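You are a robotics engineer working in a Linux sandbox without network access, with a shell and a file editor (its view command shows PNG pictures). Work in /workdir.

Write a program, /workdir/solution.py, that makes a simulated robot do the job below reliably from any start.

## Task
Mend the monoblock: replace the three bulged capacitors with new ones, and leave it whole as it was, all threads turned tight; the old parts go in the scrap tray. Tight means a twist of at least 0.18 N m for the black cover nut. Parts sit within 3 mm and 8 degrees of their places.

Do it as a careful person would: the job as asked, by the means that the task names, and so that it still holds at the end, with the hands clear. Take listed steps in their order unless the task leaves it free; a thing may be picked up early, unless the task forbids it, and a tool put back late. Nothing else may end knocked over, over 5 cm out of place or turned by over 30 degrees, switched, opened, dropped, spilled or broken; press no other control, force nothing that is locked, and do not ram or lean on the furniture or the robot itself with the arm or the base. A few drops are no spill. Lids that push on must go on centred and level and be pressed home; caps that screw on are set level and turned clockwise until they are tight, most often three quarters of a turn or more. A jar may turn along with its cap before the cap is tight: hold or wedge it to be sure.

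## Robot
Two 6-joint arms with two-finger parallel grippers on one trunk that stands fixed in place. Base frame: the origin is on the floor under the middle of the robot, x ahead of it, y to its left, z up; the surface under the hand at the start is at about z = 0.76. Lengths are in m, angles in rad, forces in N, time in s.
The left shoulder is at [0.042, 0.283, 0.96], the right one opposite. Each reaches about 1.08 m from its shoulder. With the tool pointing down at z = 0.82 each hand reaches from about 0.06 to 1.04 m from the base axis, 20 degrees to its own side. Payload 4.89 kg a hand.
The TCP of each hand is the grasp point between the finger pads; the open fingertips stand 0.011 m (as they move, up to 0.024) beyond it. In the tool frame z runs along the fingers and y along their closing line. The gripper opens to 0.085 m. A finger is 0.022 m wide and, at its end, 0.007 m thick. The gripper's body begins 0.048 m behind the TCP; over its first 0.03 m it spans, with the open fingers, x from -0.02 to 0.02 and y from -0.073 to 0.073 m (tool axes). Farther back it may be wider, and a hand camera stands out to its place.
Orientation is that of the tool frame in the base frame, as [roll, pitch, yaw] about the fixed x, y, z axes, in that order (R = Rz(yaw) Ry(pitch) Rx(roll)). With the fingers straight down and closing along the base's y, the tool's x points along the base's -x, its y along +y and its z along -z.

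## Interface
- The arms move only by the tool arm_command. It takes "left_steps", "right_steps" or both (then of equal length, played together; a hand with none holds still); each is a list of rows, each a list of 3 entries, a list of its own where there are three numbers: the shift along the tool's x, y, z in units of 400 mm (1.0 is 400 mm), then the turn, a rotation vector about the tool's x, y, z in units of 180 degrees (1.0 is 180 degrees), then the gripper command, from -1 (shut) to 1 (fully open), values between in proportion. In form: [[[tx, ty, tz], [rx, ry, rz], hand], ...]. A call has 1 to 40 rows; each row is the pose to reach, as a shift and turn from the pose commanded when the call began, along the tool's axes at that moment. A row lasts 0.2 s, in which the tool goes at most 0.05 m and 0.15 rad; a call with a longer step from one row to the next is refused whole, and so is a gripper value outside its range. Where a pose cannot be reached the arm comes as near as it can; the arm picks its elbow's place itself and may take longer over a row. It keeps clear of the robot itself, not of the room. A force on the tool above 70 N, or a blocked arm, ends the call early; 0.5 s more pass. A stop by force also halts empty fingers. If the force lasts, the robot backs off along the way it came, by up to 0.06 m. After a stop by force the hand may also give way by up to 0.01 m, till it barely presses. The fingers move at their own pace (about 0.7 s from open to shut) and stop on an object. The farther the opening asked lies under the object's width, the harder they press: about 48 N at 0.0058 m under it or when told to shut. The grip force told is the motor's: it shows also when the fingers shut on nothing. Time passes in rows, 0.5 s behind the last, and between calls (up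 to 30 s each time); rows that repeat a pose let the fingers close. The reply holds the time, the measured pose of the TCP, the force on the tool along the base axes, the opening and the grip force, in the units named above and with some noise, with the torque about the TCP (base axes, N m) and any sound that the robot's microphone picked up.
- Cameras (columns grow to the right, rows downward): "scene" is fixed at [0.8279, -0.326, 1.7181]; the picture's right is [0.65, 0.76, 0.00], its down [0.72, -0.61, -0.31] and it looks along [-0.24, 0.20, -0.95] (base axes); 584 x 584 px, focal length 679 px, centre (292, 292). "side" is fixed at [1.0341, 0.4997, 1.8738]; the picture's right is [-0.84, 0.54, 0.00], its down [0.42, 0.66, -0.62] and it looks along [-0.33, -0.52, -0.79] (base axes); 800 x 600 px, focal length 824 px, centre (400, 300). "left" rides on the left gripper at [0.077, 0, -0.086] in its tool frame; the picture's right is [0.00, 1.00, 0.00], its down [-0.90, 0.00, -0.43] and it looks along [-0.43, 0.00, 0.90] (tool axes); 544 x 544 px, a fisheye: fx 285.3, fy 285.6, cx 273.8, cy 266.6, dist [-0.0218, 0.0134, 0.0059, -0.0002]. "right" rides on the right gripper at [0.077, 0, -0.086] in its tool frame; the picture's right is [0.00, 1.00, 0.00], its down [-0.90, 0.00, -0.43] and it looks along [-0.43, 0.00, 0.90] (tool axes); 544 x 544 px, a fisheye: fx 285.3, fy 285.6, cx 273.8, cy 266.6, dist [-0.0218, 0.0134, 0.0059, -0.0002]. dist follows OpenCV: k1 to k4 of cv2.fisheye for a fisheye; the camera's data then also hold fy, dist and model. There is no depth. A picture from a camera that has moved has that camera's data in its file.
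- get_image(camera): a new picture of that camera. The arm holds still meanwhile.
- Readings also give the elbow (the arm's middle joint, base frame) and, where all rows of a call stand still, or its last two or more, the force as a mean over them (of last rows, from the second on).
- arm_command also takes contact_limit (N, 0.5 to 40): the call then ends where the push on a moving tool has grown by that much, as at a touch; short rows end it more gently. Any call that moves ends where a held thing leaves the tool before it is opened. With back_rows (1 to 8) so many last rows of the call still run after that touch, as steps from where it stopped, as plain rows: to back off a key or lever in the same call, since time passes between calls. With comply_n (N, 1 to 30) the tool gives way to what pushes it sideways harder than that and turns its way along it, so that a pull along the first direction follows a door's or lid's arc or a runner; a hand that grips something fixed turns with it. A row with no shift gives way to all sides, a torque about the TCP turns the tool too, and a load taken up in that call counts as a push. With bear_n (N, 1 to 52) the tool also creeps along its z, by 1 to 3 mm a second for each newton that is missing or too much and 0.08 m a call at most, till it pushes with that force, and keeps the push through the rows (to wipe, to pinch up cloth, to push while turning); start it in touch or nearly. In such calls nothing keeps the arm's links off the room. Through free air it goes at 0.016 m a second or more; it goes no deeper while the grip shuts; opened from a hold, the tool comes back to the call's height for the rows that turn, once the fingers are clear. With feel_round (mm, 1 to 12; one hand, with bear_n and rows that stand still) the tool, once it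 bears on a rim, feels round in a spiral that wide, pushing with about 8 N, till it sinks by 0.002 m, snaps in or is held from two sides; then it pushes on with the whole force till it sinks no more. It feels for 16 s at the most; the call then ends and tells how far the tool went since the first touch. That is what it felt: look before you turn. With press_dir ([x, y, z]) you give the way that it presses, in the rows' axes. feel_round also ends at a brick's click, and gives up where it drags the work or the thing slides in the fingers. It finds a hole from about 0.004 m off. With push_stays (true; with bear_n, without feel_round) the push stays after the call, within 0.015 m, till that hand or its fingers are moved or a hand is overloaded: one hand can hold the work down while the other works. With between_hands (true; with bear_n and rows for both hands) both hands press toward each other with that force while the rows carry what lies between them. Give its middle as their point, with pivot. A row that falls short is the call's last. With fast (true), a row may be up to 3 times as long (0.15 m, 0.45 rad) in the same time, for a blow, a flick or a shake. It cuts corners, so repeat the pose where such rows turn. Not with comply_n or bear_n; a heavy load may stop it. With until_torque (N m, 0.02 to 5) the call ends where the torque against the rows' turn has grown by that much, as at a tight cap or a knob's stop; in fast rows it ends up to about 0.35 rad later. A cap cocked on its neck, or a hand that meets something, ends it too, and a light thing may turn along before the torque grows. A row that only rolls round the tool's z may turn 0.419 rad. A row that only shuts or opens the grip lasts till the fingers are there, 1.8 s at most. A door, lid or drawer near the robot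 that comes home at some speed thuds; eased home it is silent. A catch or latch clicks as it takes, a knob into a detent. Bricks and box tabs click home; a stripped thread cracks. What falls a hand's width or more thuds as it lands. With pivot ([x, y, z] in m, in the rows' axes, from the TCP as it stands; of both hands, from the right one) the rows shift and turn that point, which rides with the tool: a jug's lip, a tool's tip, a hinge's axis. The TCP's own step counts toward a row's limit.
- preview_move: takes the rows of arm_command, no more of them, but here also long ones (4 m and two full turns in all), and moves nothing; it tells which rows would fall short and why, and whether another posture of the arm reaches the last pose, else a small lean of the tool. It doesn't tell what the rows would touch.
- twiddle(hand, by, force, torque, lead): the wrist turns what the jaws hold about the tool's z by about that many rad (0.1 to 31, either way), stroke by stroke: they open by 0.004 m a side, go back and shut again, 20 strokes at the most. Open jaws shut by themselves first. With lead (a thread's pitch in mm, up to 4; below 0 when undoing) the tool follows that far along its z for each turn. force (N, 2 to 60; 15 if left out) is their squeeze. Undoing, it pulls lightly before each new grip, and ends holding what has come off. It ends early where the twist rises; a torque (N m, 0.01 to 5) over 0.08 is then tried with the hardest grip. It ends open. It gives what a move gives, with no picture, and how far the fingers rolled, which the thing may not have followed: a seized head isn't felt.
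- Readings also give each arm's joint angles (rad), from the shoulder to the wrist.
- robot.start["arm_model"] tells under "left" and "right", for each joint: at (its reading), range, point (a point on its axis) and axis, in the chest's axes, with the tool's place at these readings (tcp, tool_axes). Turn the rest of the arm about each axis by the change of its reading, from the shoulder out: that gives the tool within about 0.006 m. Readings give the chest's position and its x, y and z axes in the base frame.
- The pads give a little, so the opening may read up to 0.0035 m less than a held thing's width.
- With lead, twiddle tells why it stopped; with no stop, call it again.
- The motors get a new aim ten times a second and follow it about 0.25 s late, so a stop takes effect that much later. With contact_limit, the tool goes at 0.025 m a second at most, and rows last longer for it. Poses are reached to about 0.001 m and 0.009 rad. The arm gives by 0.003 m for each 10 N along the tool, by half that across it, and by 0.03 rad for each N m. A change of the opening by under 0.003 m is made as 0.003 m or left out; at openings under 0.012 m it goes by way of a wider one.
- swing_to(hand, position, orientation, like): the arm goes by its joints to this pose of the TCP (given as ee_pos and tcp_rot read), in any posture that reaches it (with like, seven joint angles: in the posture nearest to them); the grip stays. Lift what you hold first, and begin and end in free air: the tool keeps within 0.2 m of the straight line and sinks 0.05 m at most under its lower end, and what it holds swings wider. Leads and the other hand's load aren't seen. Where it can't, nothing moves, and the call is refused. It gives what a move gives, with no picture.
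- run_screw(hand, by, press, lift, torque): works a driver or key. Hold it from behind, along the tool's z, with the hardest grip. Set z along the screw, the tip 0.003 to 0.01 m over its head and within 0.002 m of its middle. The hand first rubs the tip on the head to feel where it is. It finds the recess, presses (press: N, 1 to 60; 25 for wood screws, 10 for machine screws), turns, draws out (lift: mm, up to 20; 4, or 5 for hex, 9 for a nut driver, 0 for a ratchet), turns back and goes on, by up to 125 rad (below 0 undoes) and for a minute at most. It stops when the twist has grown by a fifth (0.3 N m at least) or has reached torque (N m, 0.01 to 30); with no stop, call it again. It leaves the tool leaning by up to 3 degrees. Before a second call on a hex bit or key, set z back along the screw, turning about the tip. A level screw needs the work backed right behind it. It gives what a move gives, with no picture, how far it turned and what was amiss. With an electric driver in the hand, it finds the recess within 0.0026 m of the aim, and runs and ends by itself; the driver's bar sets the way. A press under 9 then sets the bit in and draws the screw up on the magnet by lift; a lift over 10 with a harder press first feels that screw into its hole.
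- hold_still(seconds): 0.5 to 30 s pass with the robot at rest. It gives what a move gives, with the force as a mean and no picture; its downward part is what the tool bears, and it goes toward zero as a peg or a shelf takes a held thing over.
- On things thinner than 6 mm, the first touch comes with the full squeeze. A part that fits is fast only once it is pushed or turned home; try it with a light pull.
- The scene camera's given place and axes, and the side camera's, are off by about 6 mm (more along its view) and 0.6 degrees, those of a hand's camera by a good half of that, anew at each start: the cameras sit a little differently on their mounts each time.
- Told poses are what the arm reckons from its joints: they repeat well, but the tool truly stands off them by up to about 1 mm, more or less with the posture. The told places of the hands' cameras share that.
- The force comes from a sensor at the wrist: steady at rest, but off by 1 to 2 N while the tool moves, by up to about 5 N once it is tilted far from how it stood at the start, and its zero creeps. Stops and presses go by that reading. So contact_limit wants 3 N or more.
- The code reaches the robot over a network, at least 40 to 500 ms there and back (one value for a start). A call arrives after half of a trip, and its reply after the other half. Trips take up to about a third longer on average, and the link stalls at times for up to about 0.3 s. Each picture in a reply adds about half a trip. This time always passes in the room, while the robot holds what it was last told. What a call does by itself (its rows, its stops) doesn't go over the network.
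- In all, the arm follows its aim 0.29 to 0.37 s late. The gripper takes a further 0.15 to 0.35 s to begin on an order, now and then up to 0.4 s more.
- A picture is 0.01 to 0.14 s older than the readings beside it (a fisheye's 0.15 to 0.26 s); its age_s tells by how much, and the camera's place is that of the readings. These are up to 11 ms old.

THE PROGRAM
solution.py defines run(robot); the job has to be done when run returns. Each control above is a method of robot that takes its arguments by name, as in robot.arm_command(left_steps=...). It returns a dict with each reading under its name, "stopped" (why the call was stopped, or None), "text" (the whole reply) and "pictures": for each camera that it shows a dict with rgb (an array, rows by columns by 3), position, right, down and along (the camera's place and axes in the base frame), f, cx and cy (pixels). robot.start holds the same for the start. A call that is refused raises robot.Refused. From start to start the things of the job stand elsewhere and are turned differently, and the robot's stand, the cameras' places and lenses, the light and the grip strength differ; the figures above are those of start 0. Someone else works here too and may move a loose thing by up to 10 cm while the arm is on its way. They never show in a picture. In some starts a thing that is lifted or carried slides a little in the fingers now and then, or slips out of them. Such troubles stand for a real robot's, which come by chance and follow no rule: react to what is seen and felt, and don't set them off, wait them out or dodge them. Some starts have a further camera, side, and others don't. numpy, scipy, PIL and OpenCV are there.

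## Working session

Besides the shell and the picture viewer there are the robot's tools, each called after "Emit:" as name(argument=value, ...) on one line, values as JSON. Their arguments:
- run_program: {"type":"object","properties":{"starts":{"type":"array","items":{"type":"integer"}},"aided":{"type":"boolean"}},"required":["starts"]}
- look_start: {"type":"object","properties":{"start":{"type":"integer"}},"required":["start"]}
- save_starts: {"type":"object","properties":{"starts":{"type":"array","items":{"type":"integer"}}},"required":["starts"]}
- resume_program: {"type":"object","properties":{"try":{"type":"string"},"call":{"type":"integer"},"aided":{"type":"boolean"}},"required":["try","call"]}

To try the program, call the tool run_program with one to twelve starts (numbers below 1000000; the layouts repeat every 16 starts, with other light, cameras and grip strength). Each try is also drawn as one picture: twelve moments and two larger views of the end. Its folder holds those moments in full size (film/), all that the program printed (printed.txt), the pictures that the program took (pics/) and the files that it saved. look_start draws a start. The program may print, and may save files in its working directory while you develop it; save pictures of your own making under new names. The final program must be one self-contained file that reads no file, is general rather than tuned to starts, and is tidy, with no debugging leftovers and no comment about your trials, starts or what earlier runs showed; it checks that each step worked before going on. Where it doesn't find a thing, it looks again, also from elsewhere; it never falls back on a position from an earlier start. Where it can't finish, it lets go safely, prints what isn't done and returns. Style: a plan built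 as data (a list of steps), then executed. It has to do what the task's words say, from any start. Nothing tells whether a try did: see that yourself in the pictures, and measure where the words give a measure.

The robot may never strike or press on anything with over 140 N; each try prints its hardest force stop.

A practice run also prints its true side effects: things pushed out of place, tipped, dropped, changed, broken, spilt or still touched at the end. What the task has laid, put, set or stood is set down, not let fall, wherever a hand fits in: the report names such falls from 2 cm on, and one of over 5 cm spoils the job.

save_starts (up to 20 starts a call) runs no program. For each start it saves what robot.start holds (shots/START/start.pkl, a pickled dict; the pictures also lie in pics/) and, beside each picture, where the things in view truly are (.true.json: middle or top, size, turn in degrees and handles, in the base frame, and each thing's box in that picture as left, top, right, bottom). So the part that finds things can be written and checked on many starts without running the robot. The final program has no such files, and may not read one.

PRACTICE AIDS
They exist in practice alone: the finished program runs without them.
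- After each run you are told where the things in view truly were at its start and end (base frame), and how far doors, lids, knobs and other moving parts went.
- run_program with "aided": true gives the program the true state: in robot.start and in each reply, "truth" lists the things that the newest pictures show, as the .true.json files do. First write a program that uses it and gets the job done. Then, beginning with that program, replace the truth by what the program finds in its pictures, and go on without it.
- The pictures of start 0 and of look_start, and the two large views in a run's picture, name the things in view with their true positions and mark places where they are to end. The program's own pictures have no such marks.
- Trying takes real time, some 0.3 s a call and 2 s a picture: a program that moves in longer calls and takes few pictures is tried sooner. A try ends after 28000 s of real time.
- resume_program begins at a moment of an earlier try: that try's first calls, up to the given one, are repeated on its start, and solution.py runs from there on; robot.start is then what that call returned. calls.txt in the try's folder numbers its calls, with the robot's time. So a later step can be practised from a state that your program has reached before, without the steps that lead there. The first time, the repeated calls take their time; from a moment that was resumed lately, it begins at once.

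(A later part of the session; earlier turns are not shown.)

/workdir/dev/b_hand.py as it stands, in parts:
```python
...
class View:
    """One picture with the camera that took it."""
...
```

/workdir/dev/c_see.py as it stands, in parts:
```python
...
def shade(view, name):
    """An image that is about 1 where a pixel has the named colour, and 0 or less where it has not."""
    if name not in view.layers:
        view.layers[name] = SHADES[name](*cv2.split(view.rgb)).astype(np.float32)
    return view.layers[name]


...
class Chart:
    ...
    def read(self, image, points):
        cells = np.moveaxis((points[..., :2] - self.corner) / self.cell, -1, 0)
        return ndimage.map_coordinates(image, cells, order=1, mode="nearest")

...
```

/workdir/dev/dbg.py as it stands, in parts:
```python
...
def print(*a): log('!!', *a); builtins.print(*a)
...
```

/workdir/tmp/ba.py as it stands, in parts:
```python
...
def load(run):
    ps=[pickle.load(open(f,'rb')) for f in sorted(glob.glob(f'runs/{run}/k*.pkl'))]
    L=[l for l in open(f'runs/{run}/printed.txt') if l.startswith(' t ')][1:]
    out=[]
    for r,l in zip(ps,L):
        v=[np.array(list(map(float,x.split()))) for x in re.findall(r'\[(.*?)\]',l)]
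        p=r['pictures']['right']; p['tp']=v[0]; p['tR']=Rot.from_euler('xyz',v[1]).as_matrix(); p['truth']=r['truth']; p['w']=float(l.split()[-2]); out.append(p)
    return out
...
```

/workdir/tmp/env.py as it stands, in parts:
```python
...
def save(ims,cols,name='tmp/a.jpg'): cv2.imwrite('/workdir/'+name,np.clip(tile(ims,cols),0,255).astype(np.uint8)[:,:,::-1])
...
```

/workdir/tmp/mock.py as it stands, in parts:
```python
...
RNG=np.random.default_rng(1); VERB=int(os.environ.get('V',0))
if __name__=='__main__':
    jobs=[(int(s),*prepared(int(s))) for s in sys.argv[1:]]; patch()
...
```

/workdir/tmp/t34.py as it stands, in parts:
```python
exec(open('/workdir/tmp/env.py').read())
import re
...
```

View /workdir/runs/032_start101/film.png

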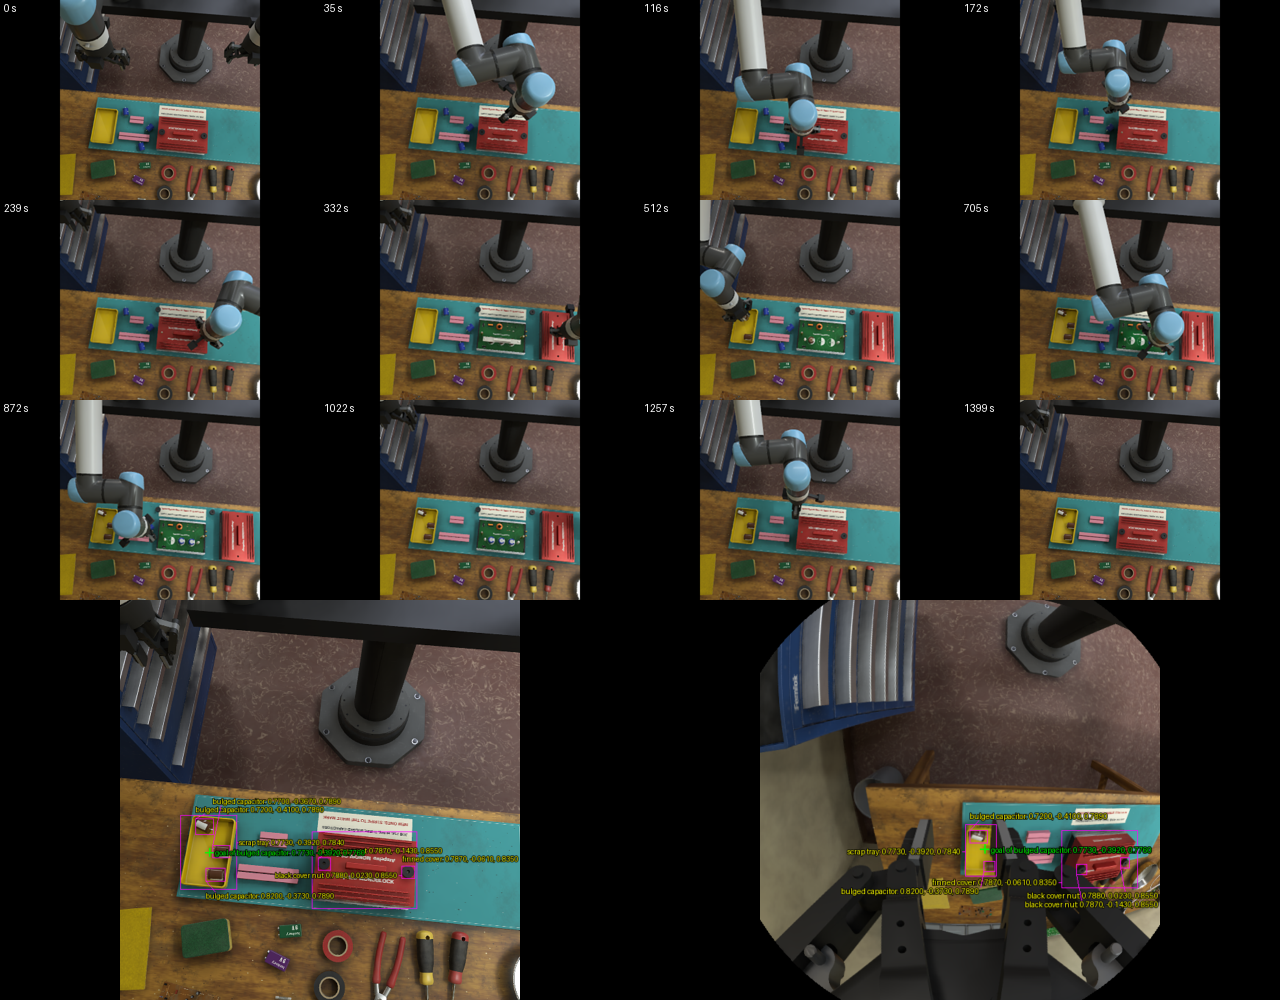

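View /workdir/runs/032_start105/film.png

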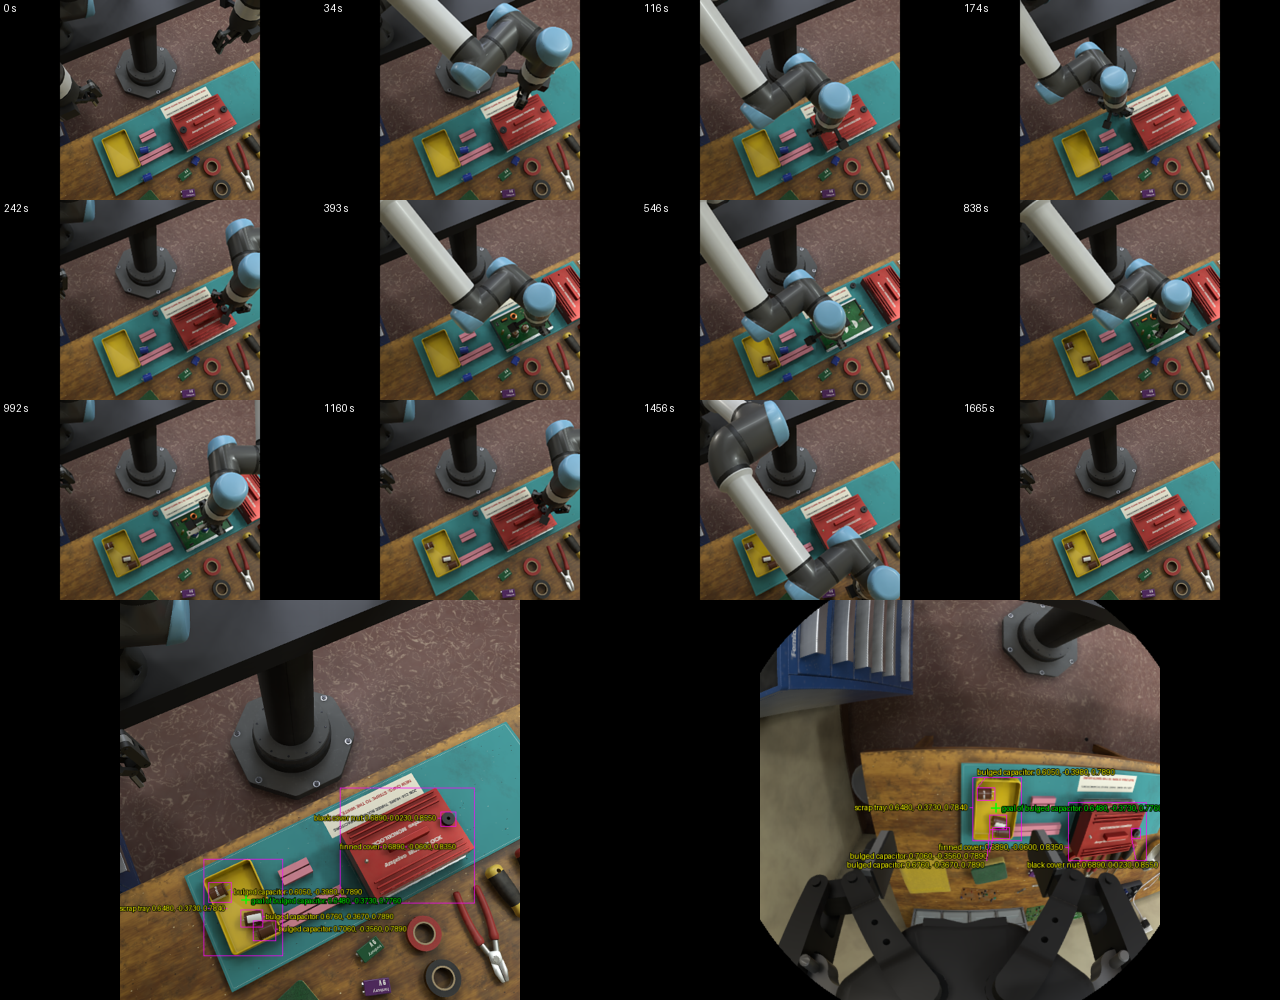

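```bash
cd /workdir && cat runs/032_start105/pics/$(ls runs/032_start105/pics | grep json | tail -1) | head -c 600; echo; cat > tmp/inside.py <<'EOF'
exec(open('/workdir/tmp/env.py').read())
def pic(f):
    d=json.load(open(f[:-4]+'.json')); d['rgb']=cv2.imread(f)[:,:,::-1]; return View(d)
if __name__=='__main__':
  ims=[];ends=[]
  for r in sorted(glob.glob(f'/workdir/runs/{sys.argv[1]}_*')):
    fs=sorted(glob.glob(r+'/pics/*_left.png')+glob.glob(r+'/pics/*_right.png'),key=lambda f:int(os.path.basename(f).split('_')[0]))
    got=[]
    for f in fs[::-1]:
        v=pic(f); g=(shade(v,'green')>0.5)&(v.rgb[...,2]<0.8*v.rgb[...,1])
        n=g[120:380,170:380].sum()
        if n>2500 and (shade(v,'red')>0.6)[200:330,200:350].mean()<0.1: got.append((n,f,v))
        if len(got)==3: break
    n,f,v=max(got,key=lambda x:x[0])
    im=cv2.resize(v.rgb[100:380,134:414],(390,390)); cv2.putText(im,r.split('start')[1]+' #'+os.path.basename(f)[:-4],(5,20),0,0.6,(255,255,0),2); ims.append(im)
    e=cv2.resize(cv2.imread(sorted(glob.glob(r+'/film/*.png'))[-1])[:,:,::-1],(390,390),interpolation=cv2.INTER_AREA).astype(np.float32); cv2.putText(e,r.split('start')[1],(5,20),0,0.6,(255,255,0),2); ends.append(e)
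  save(ims+ends,5)
EOF
python3 tmp/inside.py 032; grep -c . runs/032_start105/calls.txt; ls runs/032_start105/pics | grep png | sort -n | awk -F_ '$1>660' | tr '\n' ' '
```

```text
{"position": [0.565, -0.1724, 1.1081], "right": [0.9952, -0.0979, 0.0006], "down": [-0.0886, -0.8979, 0.431], "along": [-0.0418, -0.429, -0.9023], "f": 285.3, "cx": 273.8, "cy": 266.6, "fy": 285.6, "dist": [-0.0218, 0.0134, 0.0059, -0.0002], "model": "fisheye", "age_s": 0.24}
865
661_left.png 663_left.png 665_left.png 667_left.png 669_left.png 676_left.png 725_right.png 727_right.png 729_right.png 731_right.png 733_right.png 735_right.png 737_right.png 748_right.png 750_right.png 752_right.png 755_right.png 757_right.png 759_right.png 762_left.png 769_left.png 779_left.png 782_right.png 784_right.png 786_right.png 789_right.png 801_right.png 803_right.png 805_right.png 807_right.png 809_right.png 811_right.png 813_right.png 815_right.png 817_right.png 819_right.png 821_right.png 824_right.png 826_right.png 828_right.png 830_right.png 832_right.png 834_right.png 836_right.png 838_right.png 840_right.png 842_right.png 844_right.png 846_right.png 848_right.png 851_right.png 853_right.png 855_right.png 857_right.png 859_right.png 861_right.png 863_right.png 865_right.png 867_right.png 869_right.png 871_right.png 873_right.png 875_right.png 877_right.png 879_right.png 882_right.png 884_right.png 886_right.png 888_right.png 890_right.png 892_right.png 894_right.png 896_right.png 898_right.png 900_right.png 902_right.png 904_right.png 906_right.png 908_right.png 910_right.png 913_right.png 915_right.png 917_right.png 919_right.png 921_right.png 923_right.png 
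```

View /workdir/tmp/a.jpg

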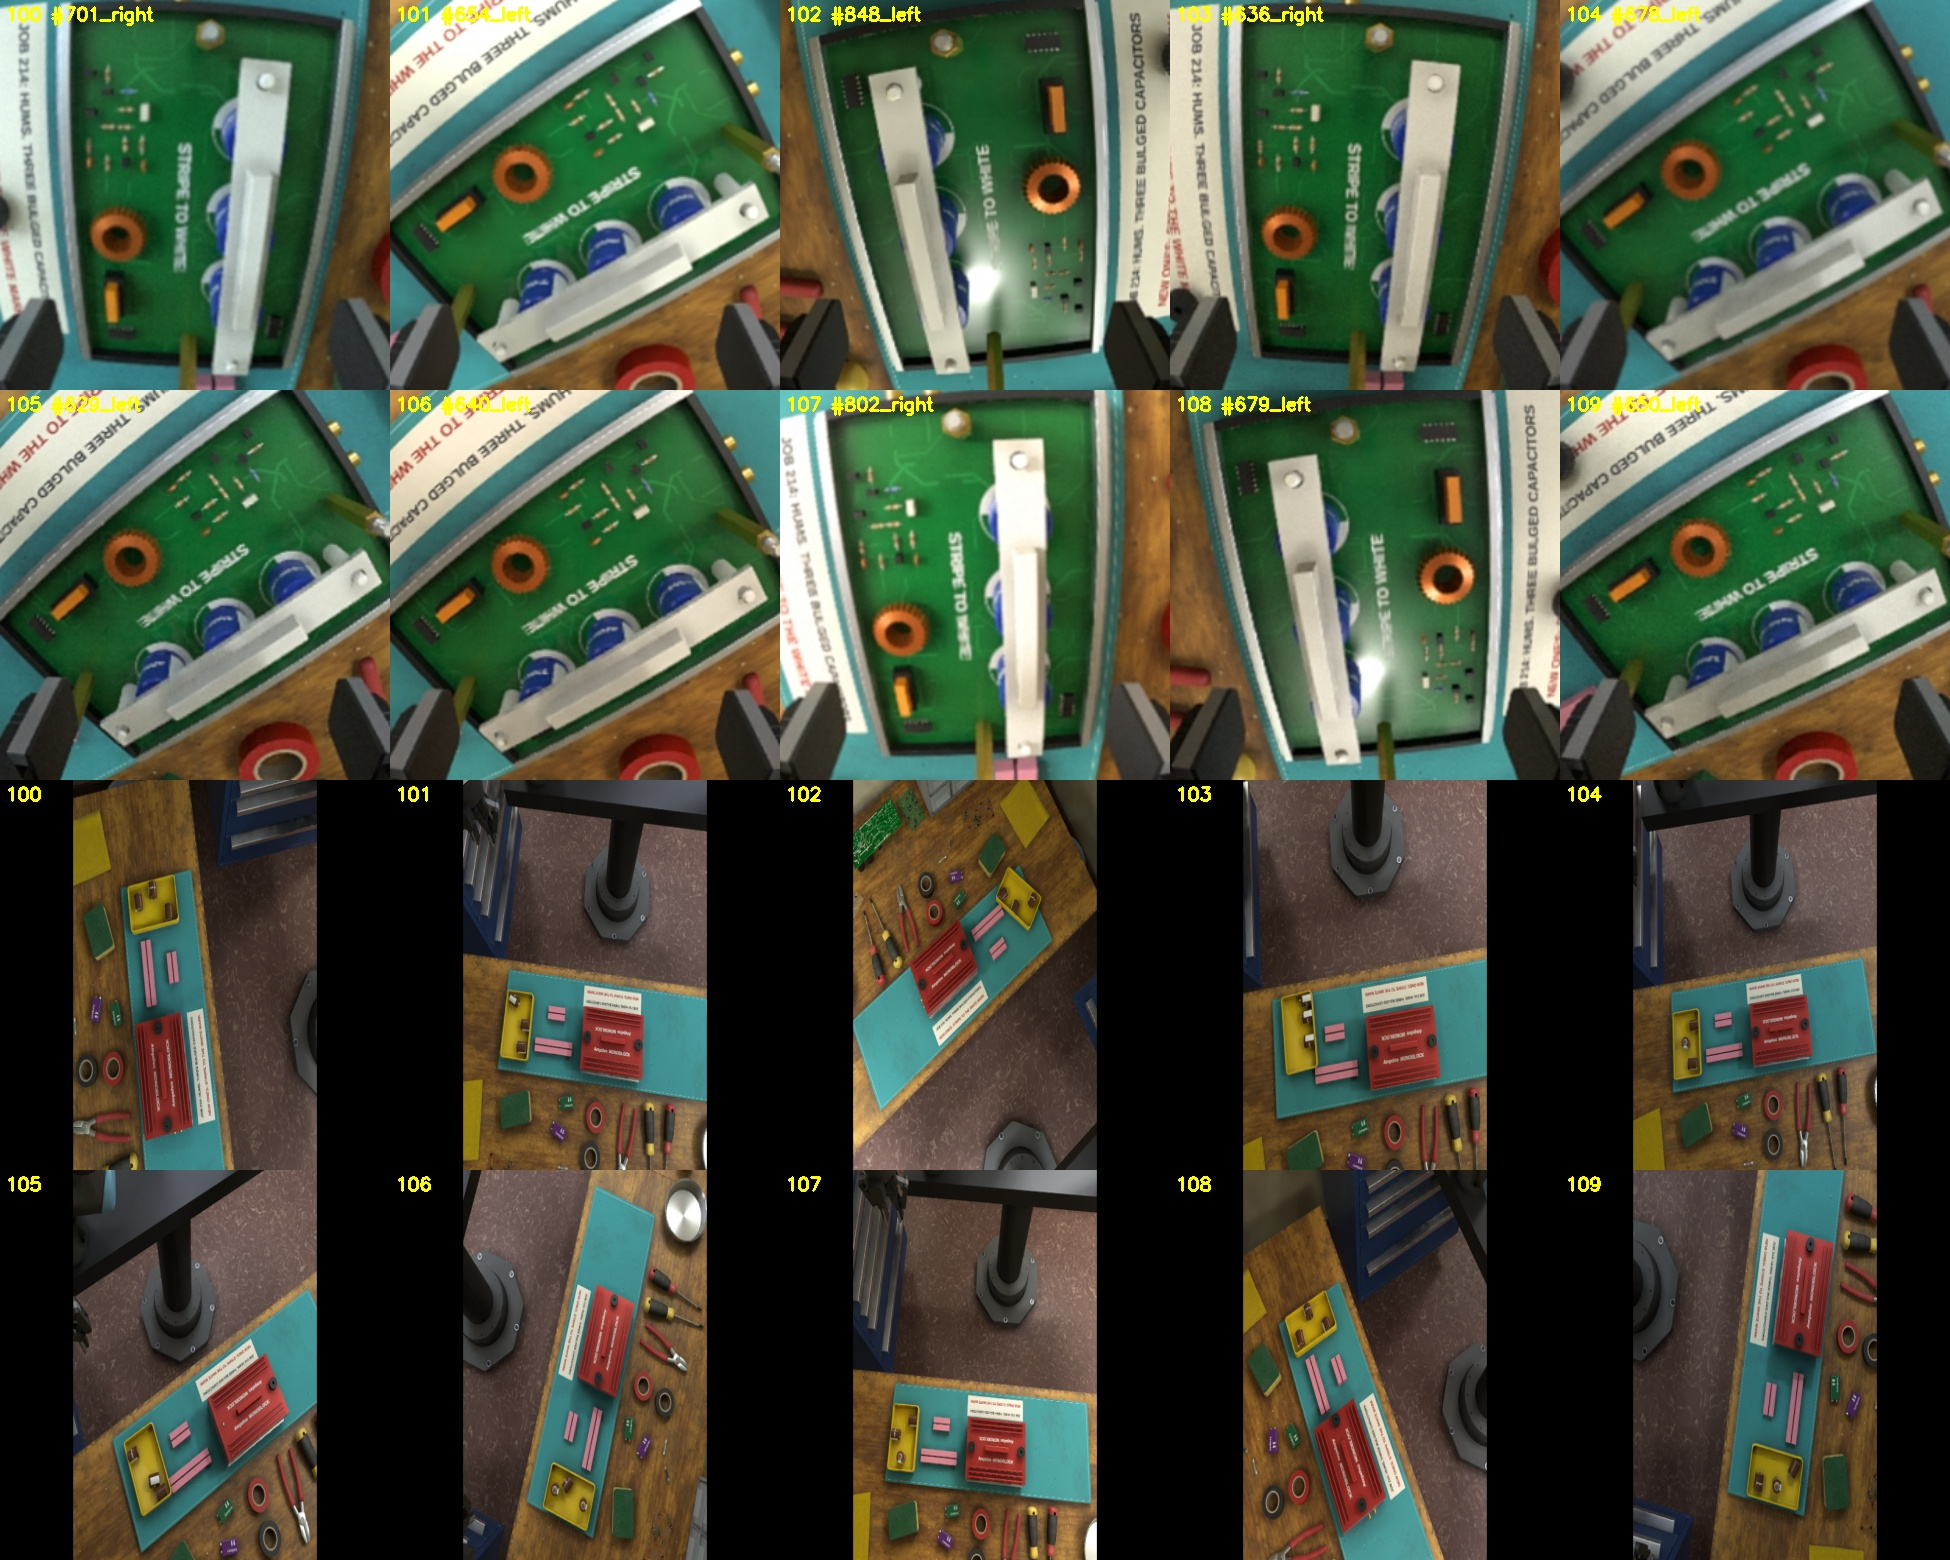

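```bash
cd /workdir && cat > tmp/t35.py <<'EOF'
__name__='x'
exec(open('/workdir/tmp/inside.py').read())
ims=[]
for n in (737,748,750,752,755,757,759,762,769,779,782,784,786,789,801,803):
    f=glob.glob(f'/workdir/runs/032_start105/pics/{n}_*.png')[0]; v=pic(f); print(n,v.eye)
    im=cv2.resize(v.rgb,(470,470)); cv2.putText(im,os.path.basename(f),(5,20),0,0.6,(255,255,0),2); ims.append(im)
save(ims,4)
EOF
python3 tmp/t35.py; sed -n 672,750p runs/032_start105/calls.txt | awk '{printf "%s:%s%s ", $1,$2,($4=="get_image"?"P":"")}'
```

```text
737 [ 0.4917 -0.1913  0.9249]
748 [ 0.5755 -0.1128  1.0235]
750 [ 0.5059 -0.22    1.0233]
752 [ 0.6325 -0.2392  1.0232]
755 [ 0.645  -0.2428  0.9627]
757 [ 0.5187 -0.2219  0.9627]
759 [ 0.5911 -0.1163  0.9626]
762 [ 0.429  -0.1969  0.8313]
769 [ 0.4319 -0.2397  0.8246]
779 [ 0.403  -0.2393  0.8332]
782 [ 0.5791 -0.1641  0.929 ]
784 [ 0.5009 -0.2659  0.9289]
786 [ 0.6256 -0.2944  0.9294]
789 [ 0.645  -0.2406  0.9314]
801 [ 0.5642 -0.1731  0.968 ]
803 [ 0.4851 -0.2731  0.968 ]
672:1176.0P 673:1177.9 674:1178.0P 675:1179.8 676:1179.9P 677:1182.0 678:1182.1P 679:1184.0 680:1184.0P 681:1185.9 682:1186.0P 683:1191.8 684:1191.8P 685:1193.3 686:1194.3 687:1196.6 688:1198.6 689:1200.2 690:1202.2 691:1203.0 692:1204.2 693:1206.1 694:1209.6 695:1209.7P 696:1211.6 697:1211.6P 698:1213.5 699:1213.6P 700:1228.0 701:1228.0P 702:1229.9 703:1230.0P 704:1231.8 705:1231.9P 706:1247.8 707:1252.1 708:1252.2P 709:1253.3 710:1254.6 711:1256.9 712:1258.7 713:1260.4 714:1263.5 715:1263.6P 716:1264.5 717:1265.7 718:1266.8 719:1267.8 720:1268.9 721:1270.9 722:1271.7 723:1272.8 724:1274.0 725:1274.1P 726:1278.5 727:1282.0 728:1282.0P 729:1283.9 730:1284.0P 731:1285.9 732:1285.9P 733:1304.7 734:1304.7P 735:1306.1 736:1307.2 737:1308.2 738:1310.5 739:1312.4 740:1314.0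 741:1316.4 742:1317.2 743:1318.7 744:1320.5 745:1324.2 746:1324.3P 747:1326.1 748:1326.2P 749:1328.1 750:1328.1P 
```

View /workdir/tmp/a.jpg

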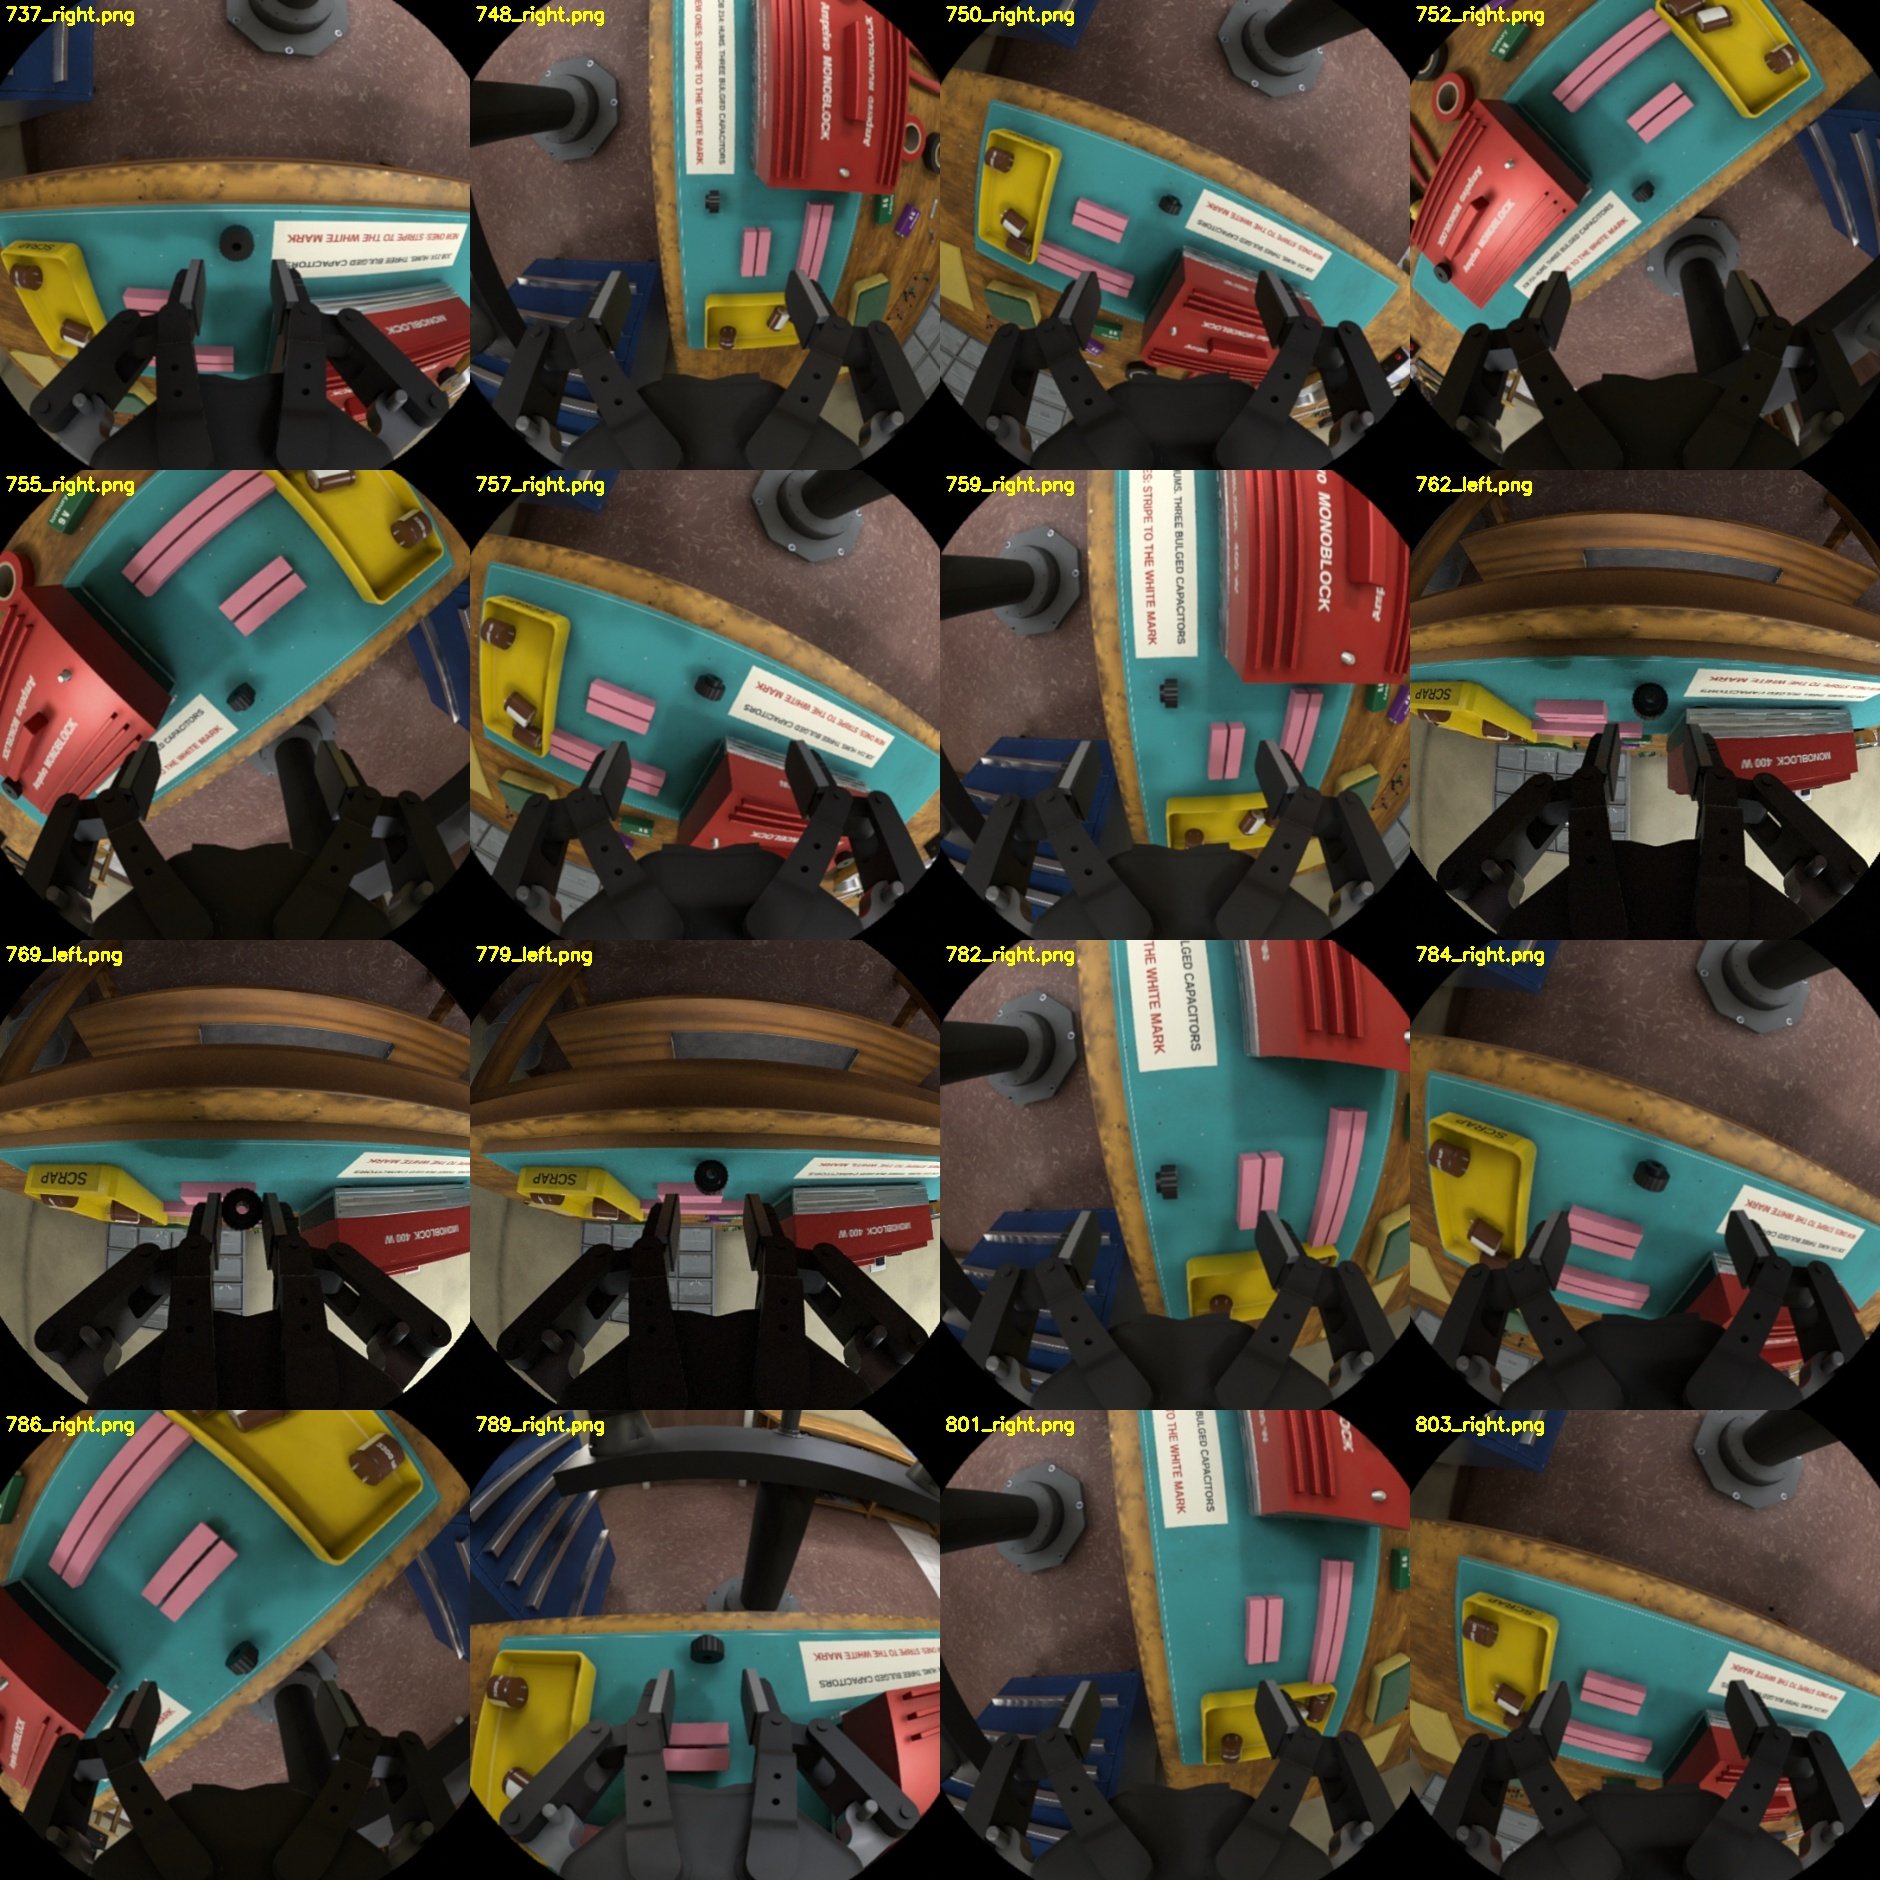

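```bash
cd /workdir && cat tmp/slips.py; for k in 027 028 029 030 031; do python3 tmp/slips.py $k | grep -v '\[\]'; done; cat > tmp/t36.py <<'EOF'
import glob,re
for r in sorted(glob.glob('/workdir/runs/0[23][017-9]_*/log.txt')):
    L=open(r).read().split('\n')
    for i,l in enumerate(L):
        if 'cover nut slipped' in l:
            nxt=next((m for m in L[i+1:] if (m.startswith('   locate') and 'cover nut' in m) or 'not to be seen' in m),'')
            print(r[14:25],' '.join(L[i-1].split()[4:7]),'->',nxt[:100])
EOF
python3 tmp/t36.py
```

```text
import re,glob,sys
for run in sorted(sum([glob.glob('/workdir/runs/%s_start*'%r) for r in sys.argv[1:]],[])):
    L=open(run+'/log.txt').read().split('\n'); out=[]; lift=None
    for i,l in enumerate(L):
        m=re.match(r'\s+\[(\d+)\] ([\d.]+) [LR] n\d+ (\S+) (\S+) (\S+)',l)
        if m:
            cur=m
            if "'contact_limit': 15" in l or "'contact_limit': 40" in l: lift=m
        if 'slipped out' in l and 'DROPPED' not in L[i-1]:
            out.append('%s@%s dt%.1f d%.3f z%s'%(l.split(': the ')[1].replace(' slipped out of the fingers',''),cur.group(1),float(cur.group(2))-float(lift.group(2)),((float(cur.group(3))-float(lift.group(3)))**2+(float(cur.group(4))-float(lift.group(4)))**2)**.5,cur.group(5)))
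    print(run[14:],out)
027_start41 ['cover nut@668 dt2.7 d0.013 z0.8917']
027_start46 ['new capacitor@707 dt5.7 d0.133 z0.8387', 'new capacitor@760 dt2.0 d0.012 z0.8311']
027_start47 ['cover nut@85 dt1.3 d0.000 z0.8994']
028_start46 ['new capacitor@469 dt5.0 d0.120 z0.8396']
029_start59 ['cover@235 dt0.0 d0.000 z0.8997']
030_start54 ['bulged capacitor@333 dt7.6 d0.227 z0.9070']
030_start55 ['new capacitor@347 dt3.8 d0.052 z0.8354', 'cover nut@684 dt3.5 d0.062 z0.8986']
030_start60 ['bulged capacitor@279 dt7.7 d0.008 z0.9049', 'cover@688 dt0.0 d0.000 z0.9096']
030_start61 ['new capacitor@356 dt4.1 d0.278 z0.8500']
031_start62 ['new capacitor@580 dt5.6 d0.092 z0.8376']
031_start64 ['cover nut@141 dt0.0 d0.000 z0.8944', 'cover@649 dt0.0 d0.000 z0.8717', 'cover nut@706 dt0.0 d0.000 z0.8172']
031_start68 ['cover nut@647 dt2.0 d0.003 z0.8906']
020_start9/ 0.5901 0.0626 0.8930 ->    locate left cover nut<0.5811 0.0665 0.7713 y0.0 z[0. 0. 1.]> ->  
021_start17 <0.6180 0.1095 0.8211 ->    locate left cover nut<0.6183 0.1095 0.7721 y-0.0 z[ 0. -0.  1.]> ->  
021_start18 <0.7690 -0.0853 0.8763 ->    locate right cover nut<0.7825 -0.0870 0.8547 y-179.7 z[0.04 0.05 1.  ]> ->  
021_start18 0.8381 0.0730 0.8987 ->    locate left cover nut<0.8400 0.0724 0.8536 y0.3 z[-0.24  0.08  0.97]> ->  
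021_start19 <0.6991 0.1076 0.8664 ->    locate left cover nut<0.6884 0.1108 0.7713 y-0.0 z[-0. -0.  1.]> ->  
021_start20 <0.7185 -0.0201 0.8766 ->    locate right cover nut<0.7239 -0.0233 0.7717 y180.0 z[ 0. -0.  1.]> ->  
021_start22 <0.6313 0.1149 0.8635 ->    locate left cover nut<0.6161 0.1198 0.7711 y-0.0 z[-0.  0.  1.]> ->  
021_start24 <0.6675 0.0708 0.7927 ->    locate left cover nut<0.6673 0.0710 0.7727 y-0.0 z[0. 0. 1.]> ->  
021_start25 <0.5669 -0.1890 0.7911 ->    locate right cover nut<0.5673 -0.1900 0.7716 y-0.0 z[-0.  0.  1.]> ->  
021_start25 0.6880 0.0236 0.8953 ->    locate left cover nut<0.6877 0.0232 0.8528 y-0.0 z[-0.  0.  1.]> ->  
021_start27 <0.8308 -0.2049 0.8758 -> !! unscrew a cover nut: the cover nut is not to be seen
021_start28 <0.6685 -0.2799 0.7920 ->    locate right cover nut<0.6690 -0.2799 0.7714 y180.0 z[0. 0. 1.]> ->  
021_start7/ <0.7742 -0.0912 0.8765 ->    locate right cover nut<0.7843 -0.0910 0.8545 y179.8 z[-0.  0.  1.]> ->  
027_start41 0.5795 0.0663 0.8917 -> !! screw a cover nut tight: the cover nut is not to be seen
027_start47 0.7377 -0.0929 0.8994 ->    locate right cover nut<0.7378 -0.0940 0.8540 y0.2 z[-0.03  0.16  0.99]> ->  
030_start55 0.7772 0.0968 0.8986 ->    locate left cover nut<0.7621 0.1024 0.7706 y-0.0 z[0. 0. 1.]> ->  
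031_start64 0.7377 0.0727 0.8944 ->    locate left cover nut<0.7387 0.0724 0.8531 y0.2 z[-0.14  0.07  0.99]> ->  
031_start64 0.6256 0.1025 0.8172 ->    locate left cover nut<0.6248 0.1027 0.7716 y-0.0 z[0. 0. 1.]> ->  
031_start68 0.7219 0.1182 0.8906 ->    locate left cover nut<0.7144 0.1124 0.7842 y-151.7 z[-0.49 -0.87  0.03]> ->  
```

```bash
cd /workdir && cat > tmp/t37.py <<'EOF'
__name__='x'
exec(open('/workdir/tmp/inside.py').read())
ims=[]
fs=sorted(glob.glob('/workdir/runs/032_start102/pics/*t.png'),key=lambda f:int(os.path.basename(f).split('_')[0]))
for f in fs:
    n=int(os.path.basename(f).split('_')[0])
    if 380<=n<=800:
        v=pic(f); im=v.rgb[190:360,189:359].copy(); cv2.putText(im,os.path.basename(f)[:5],(2,14),0,0.5,(255,255,0),1); ims.append(im)
print(len(ims)); save(ims,11)
EOF
python3 tmp/t37.py
```

```text
114
```

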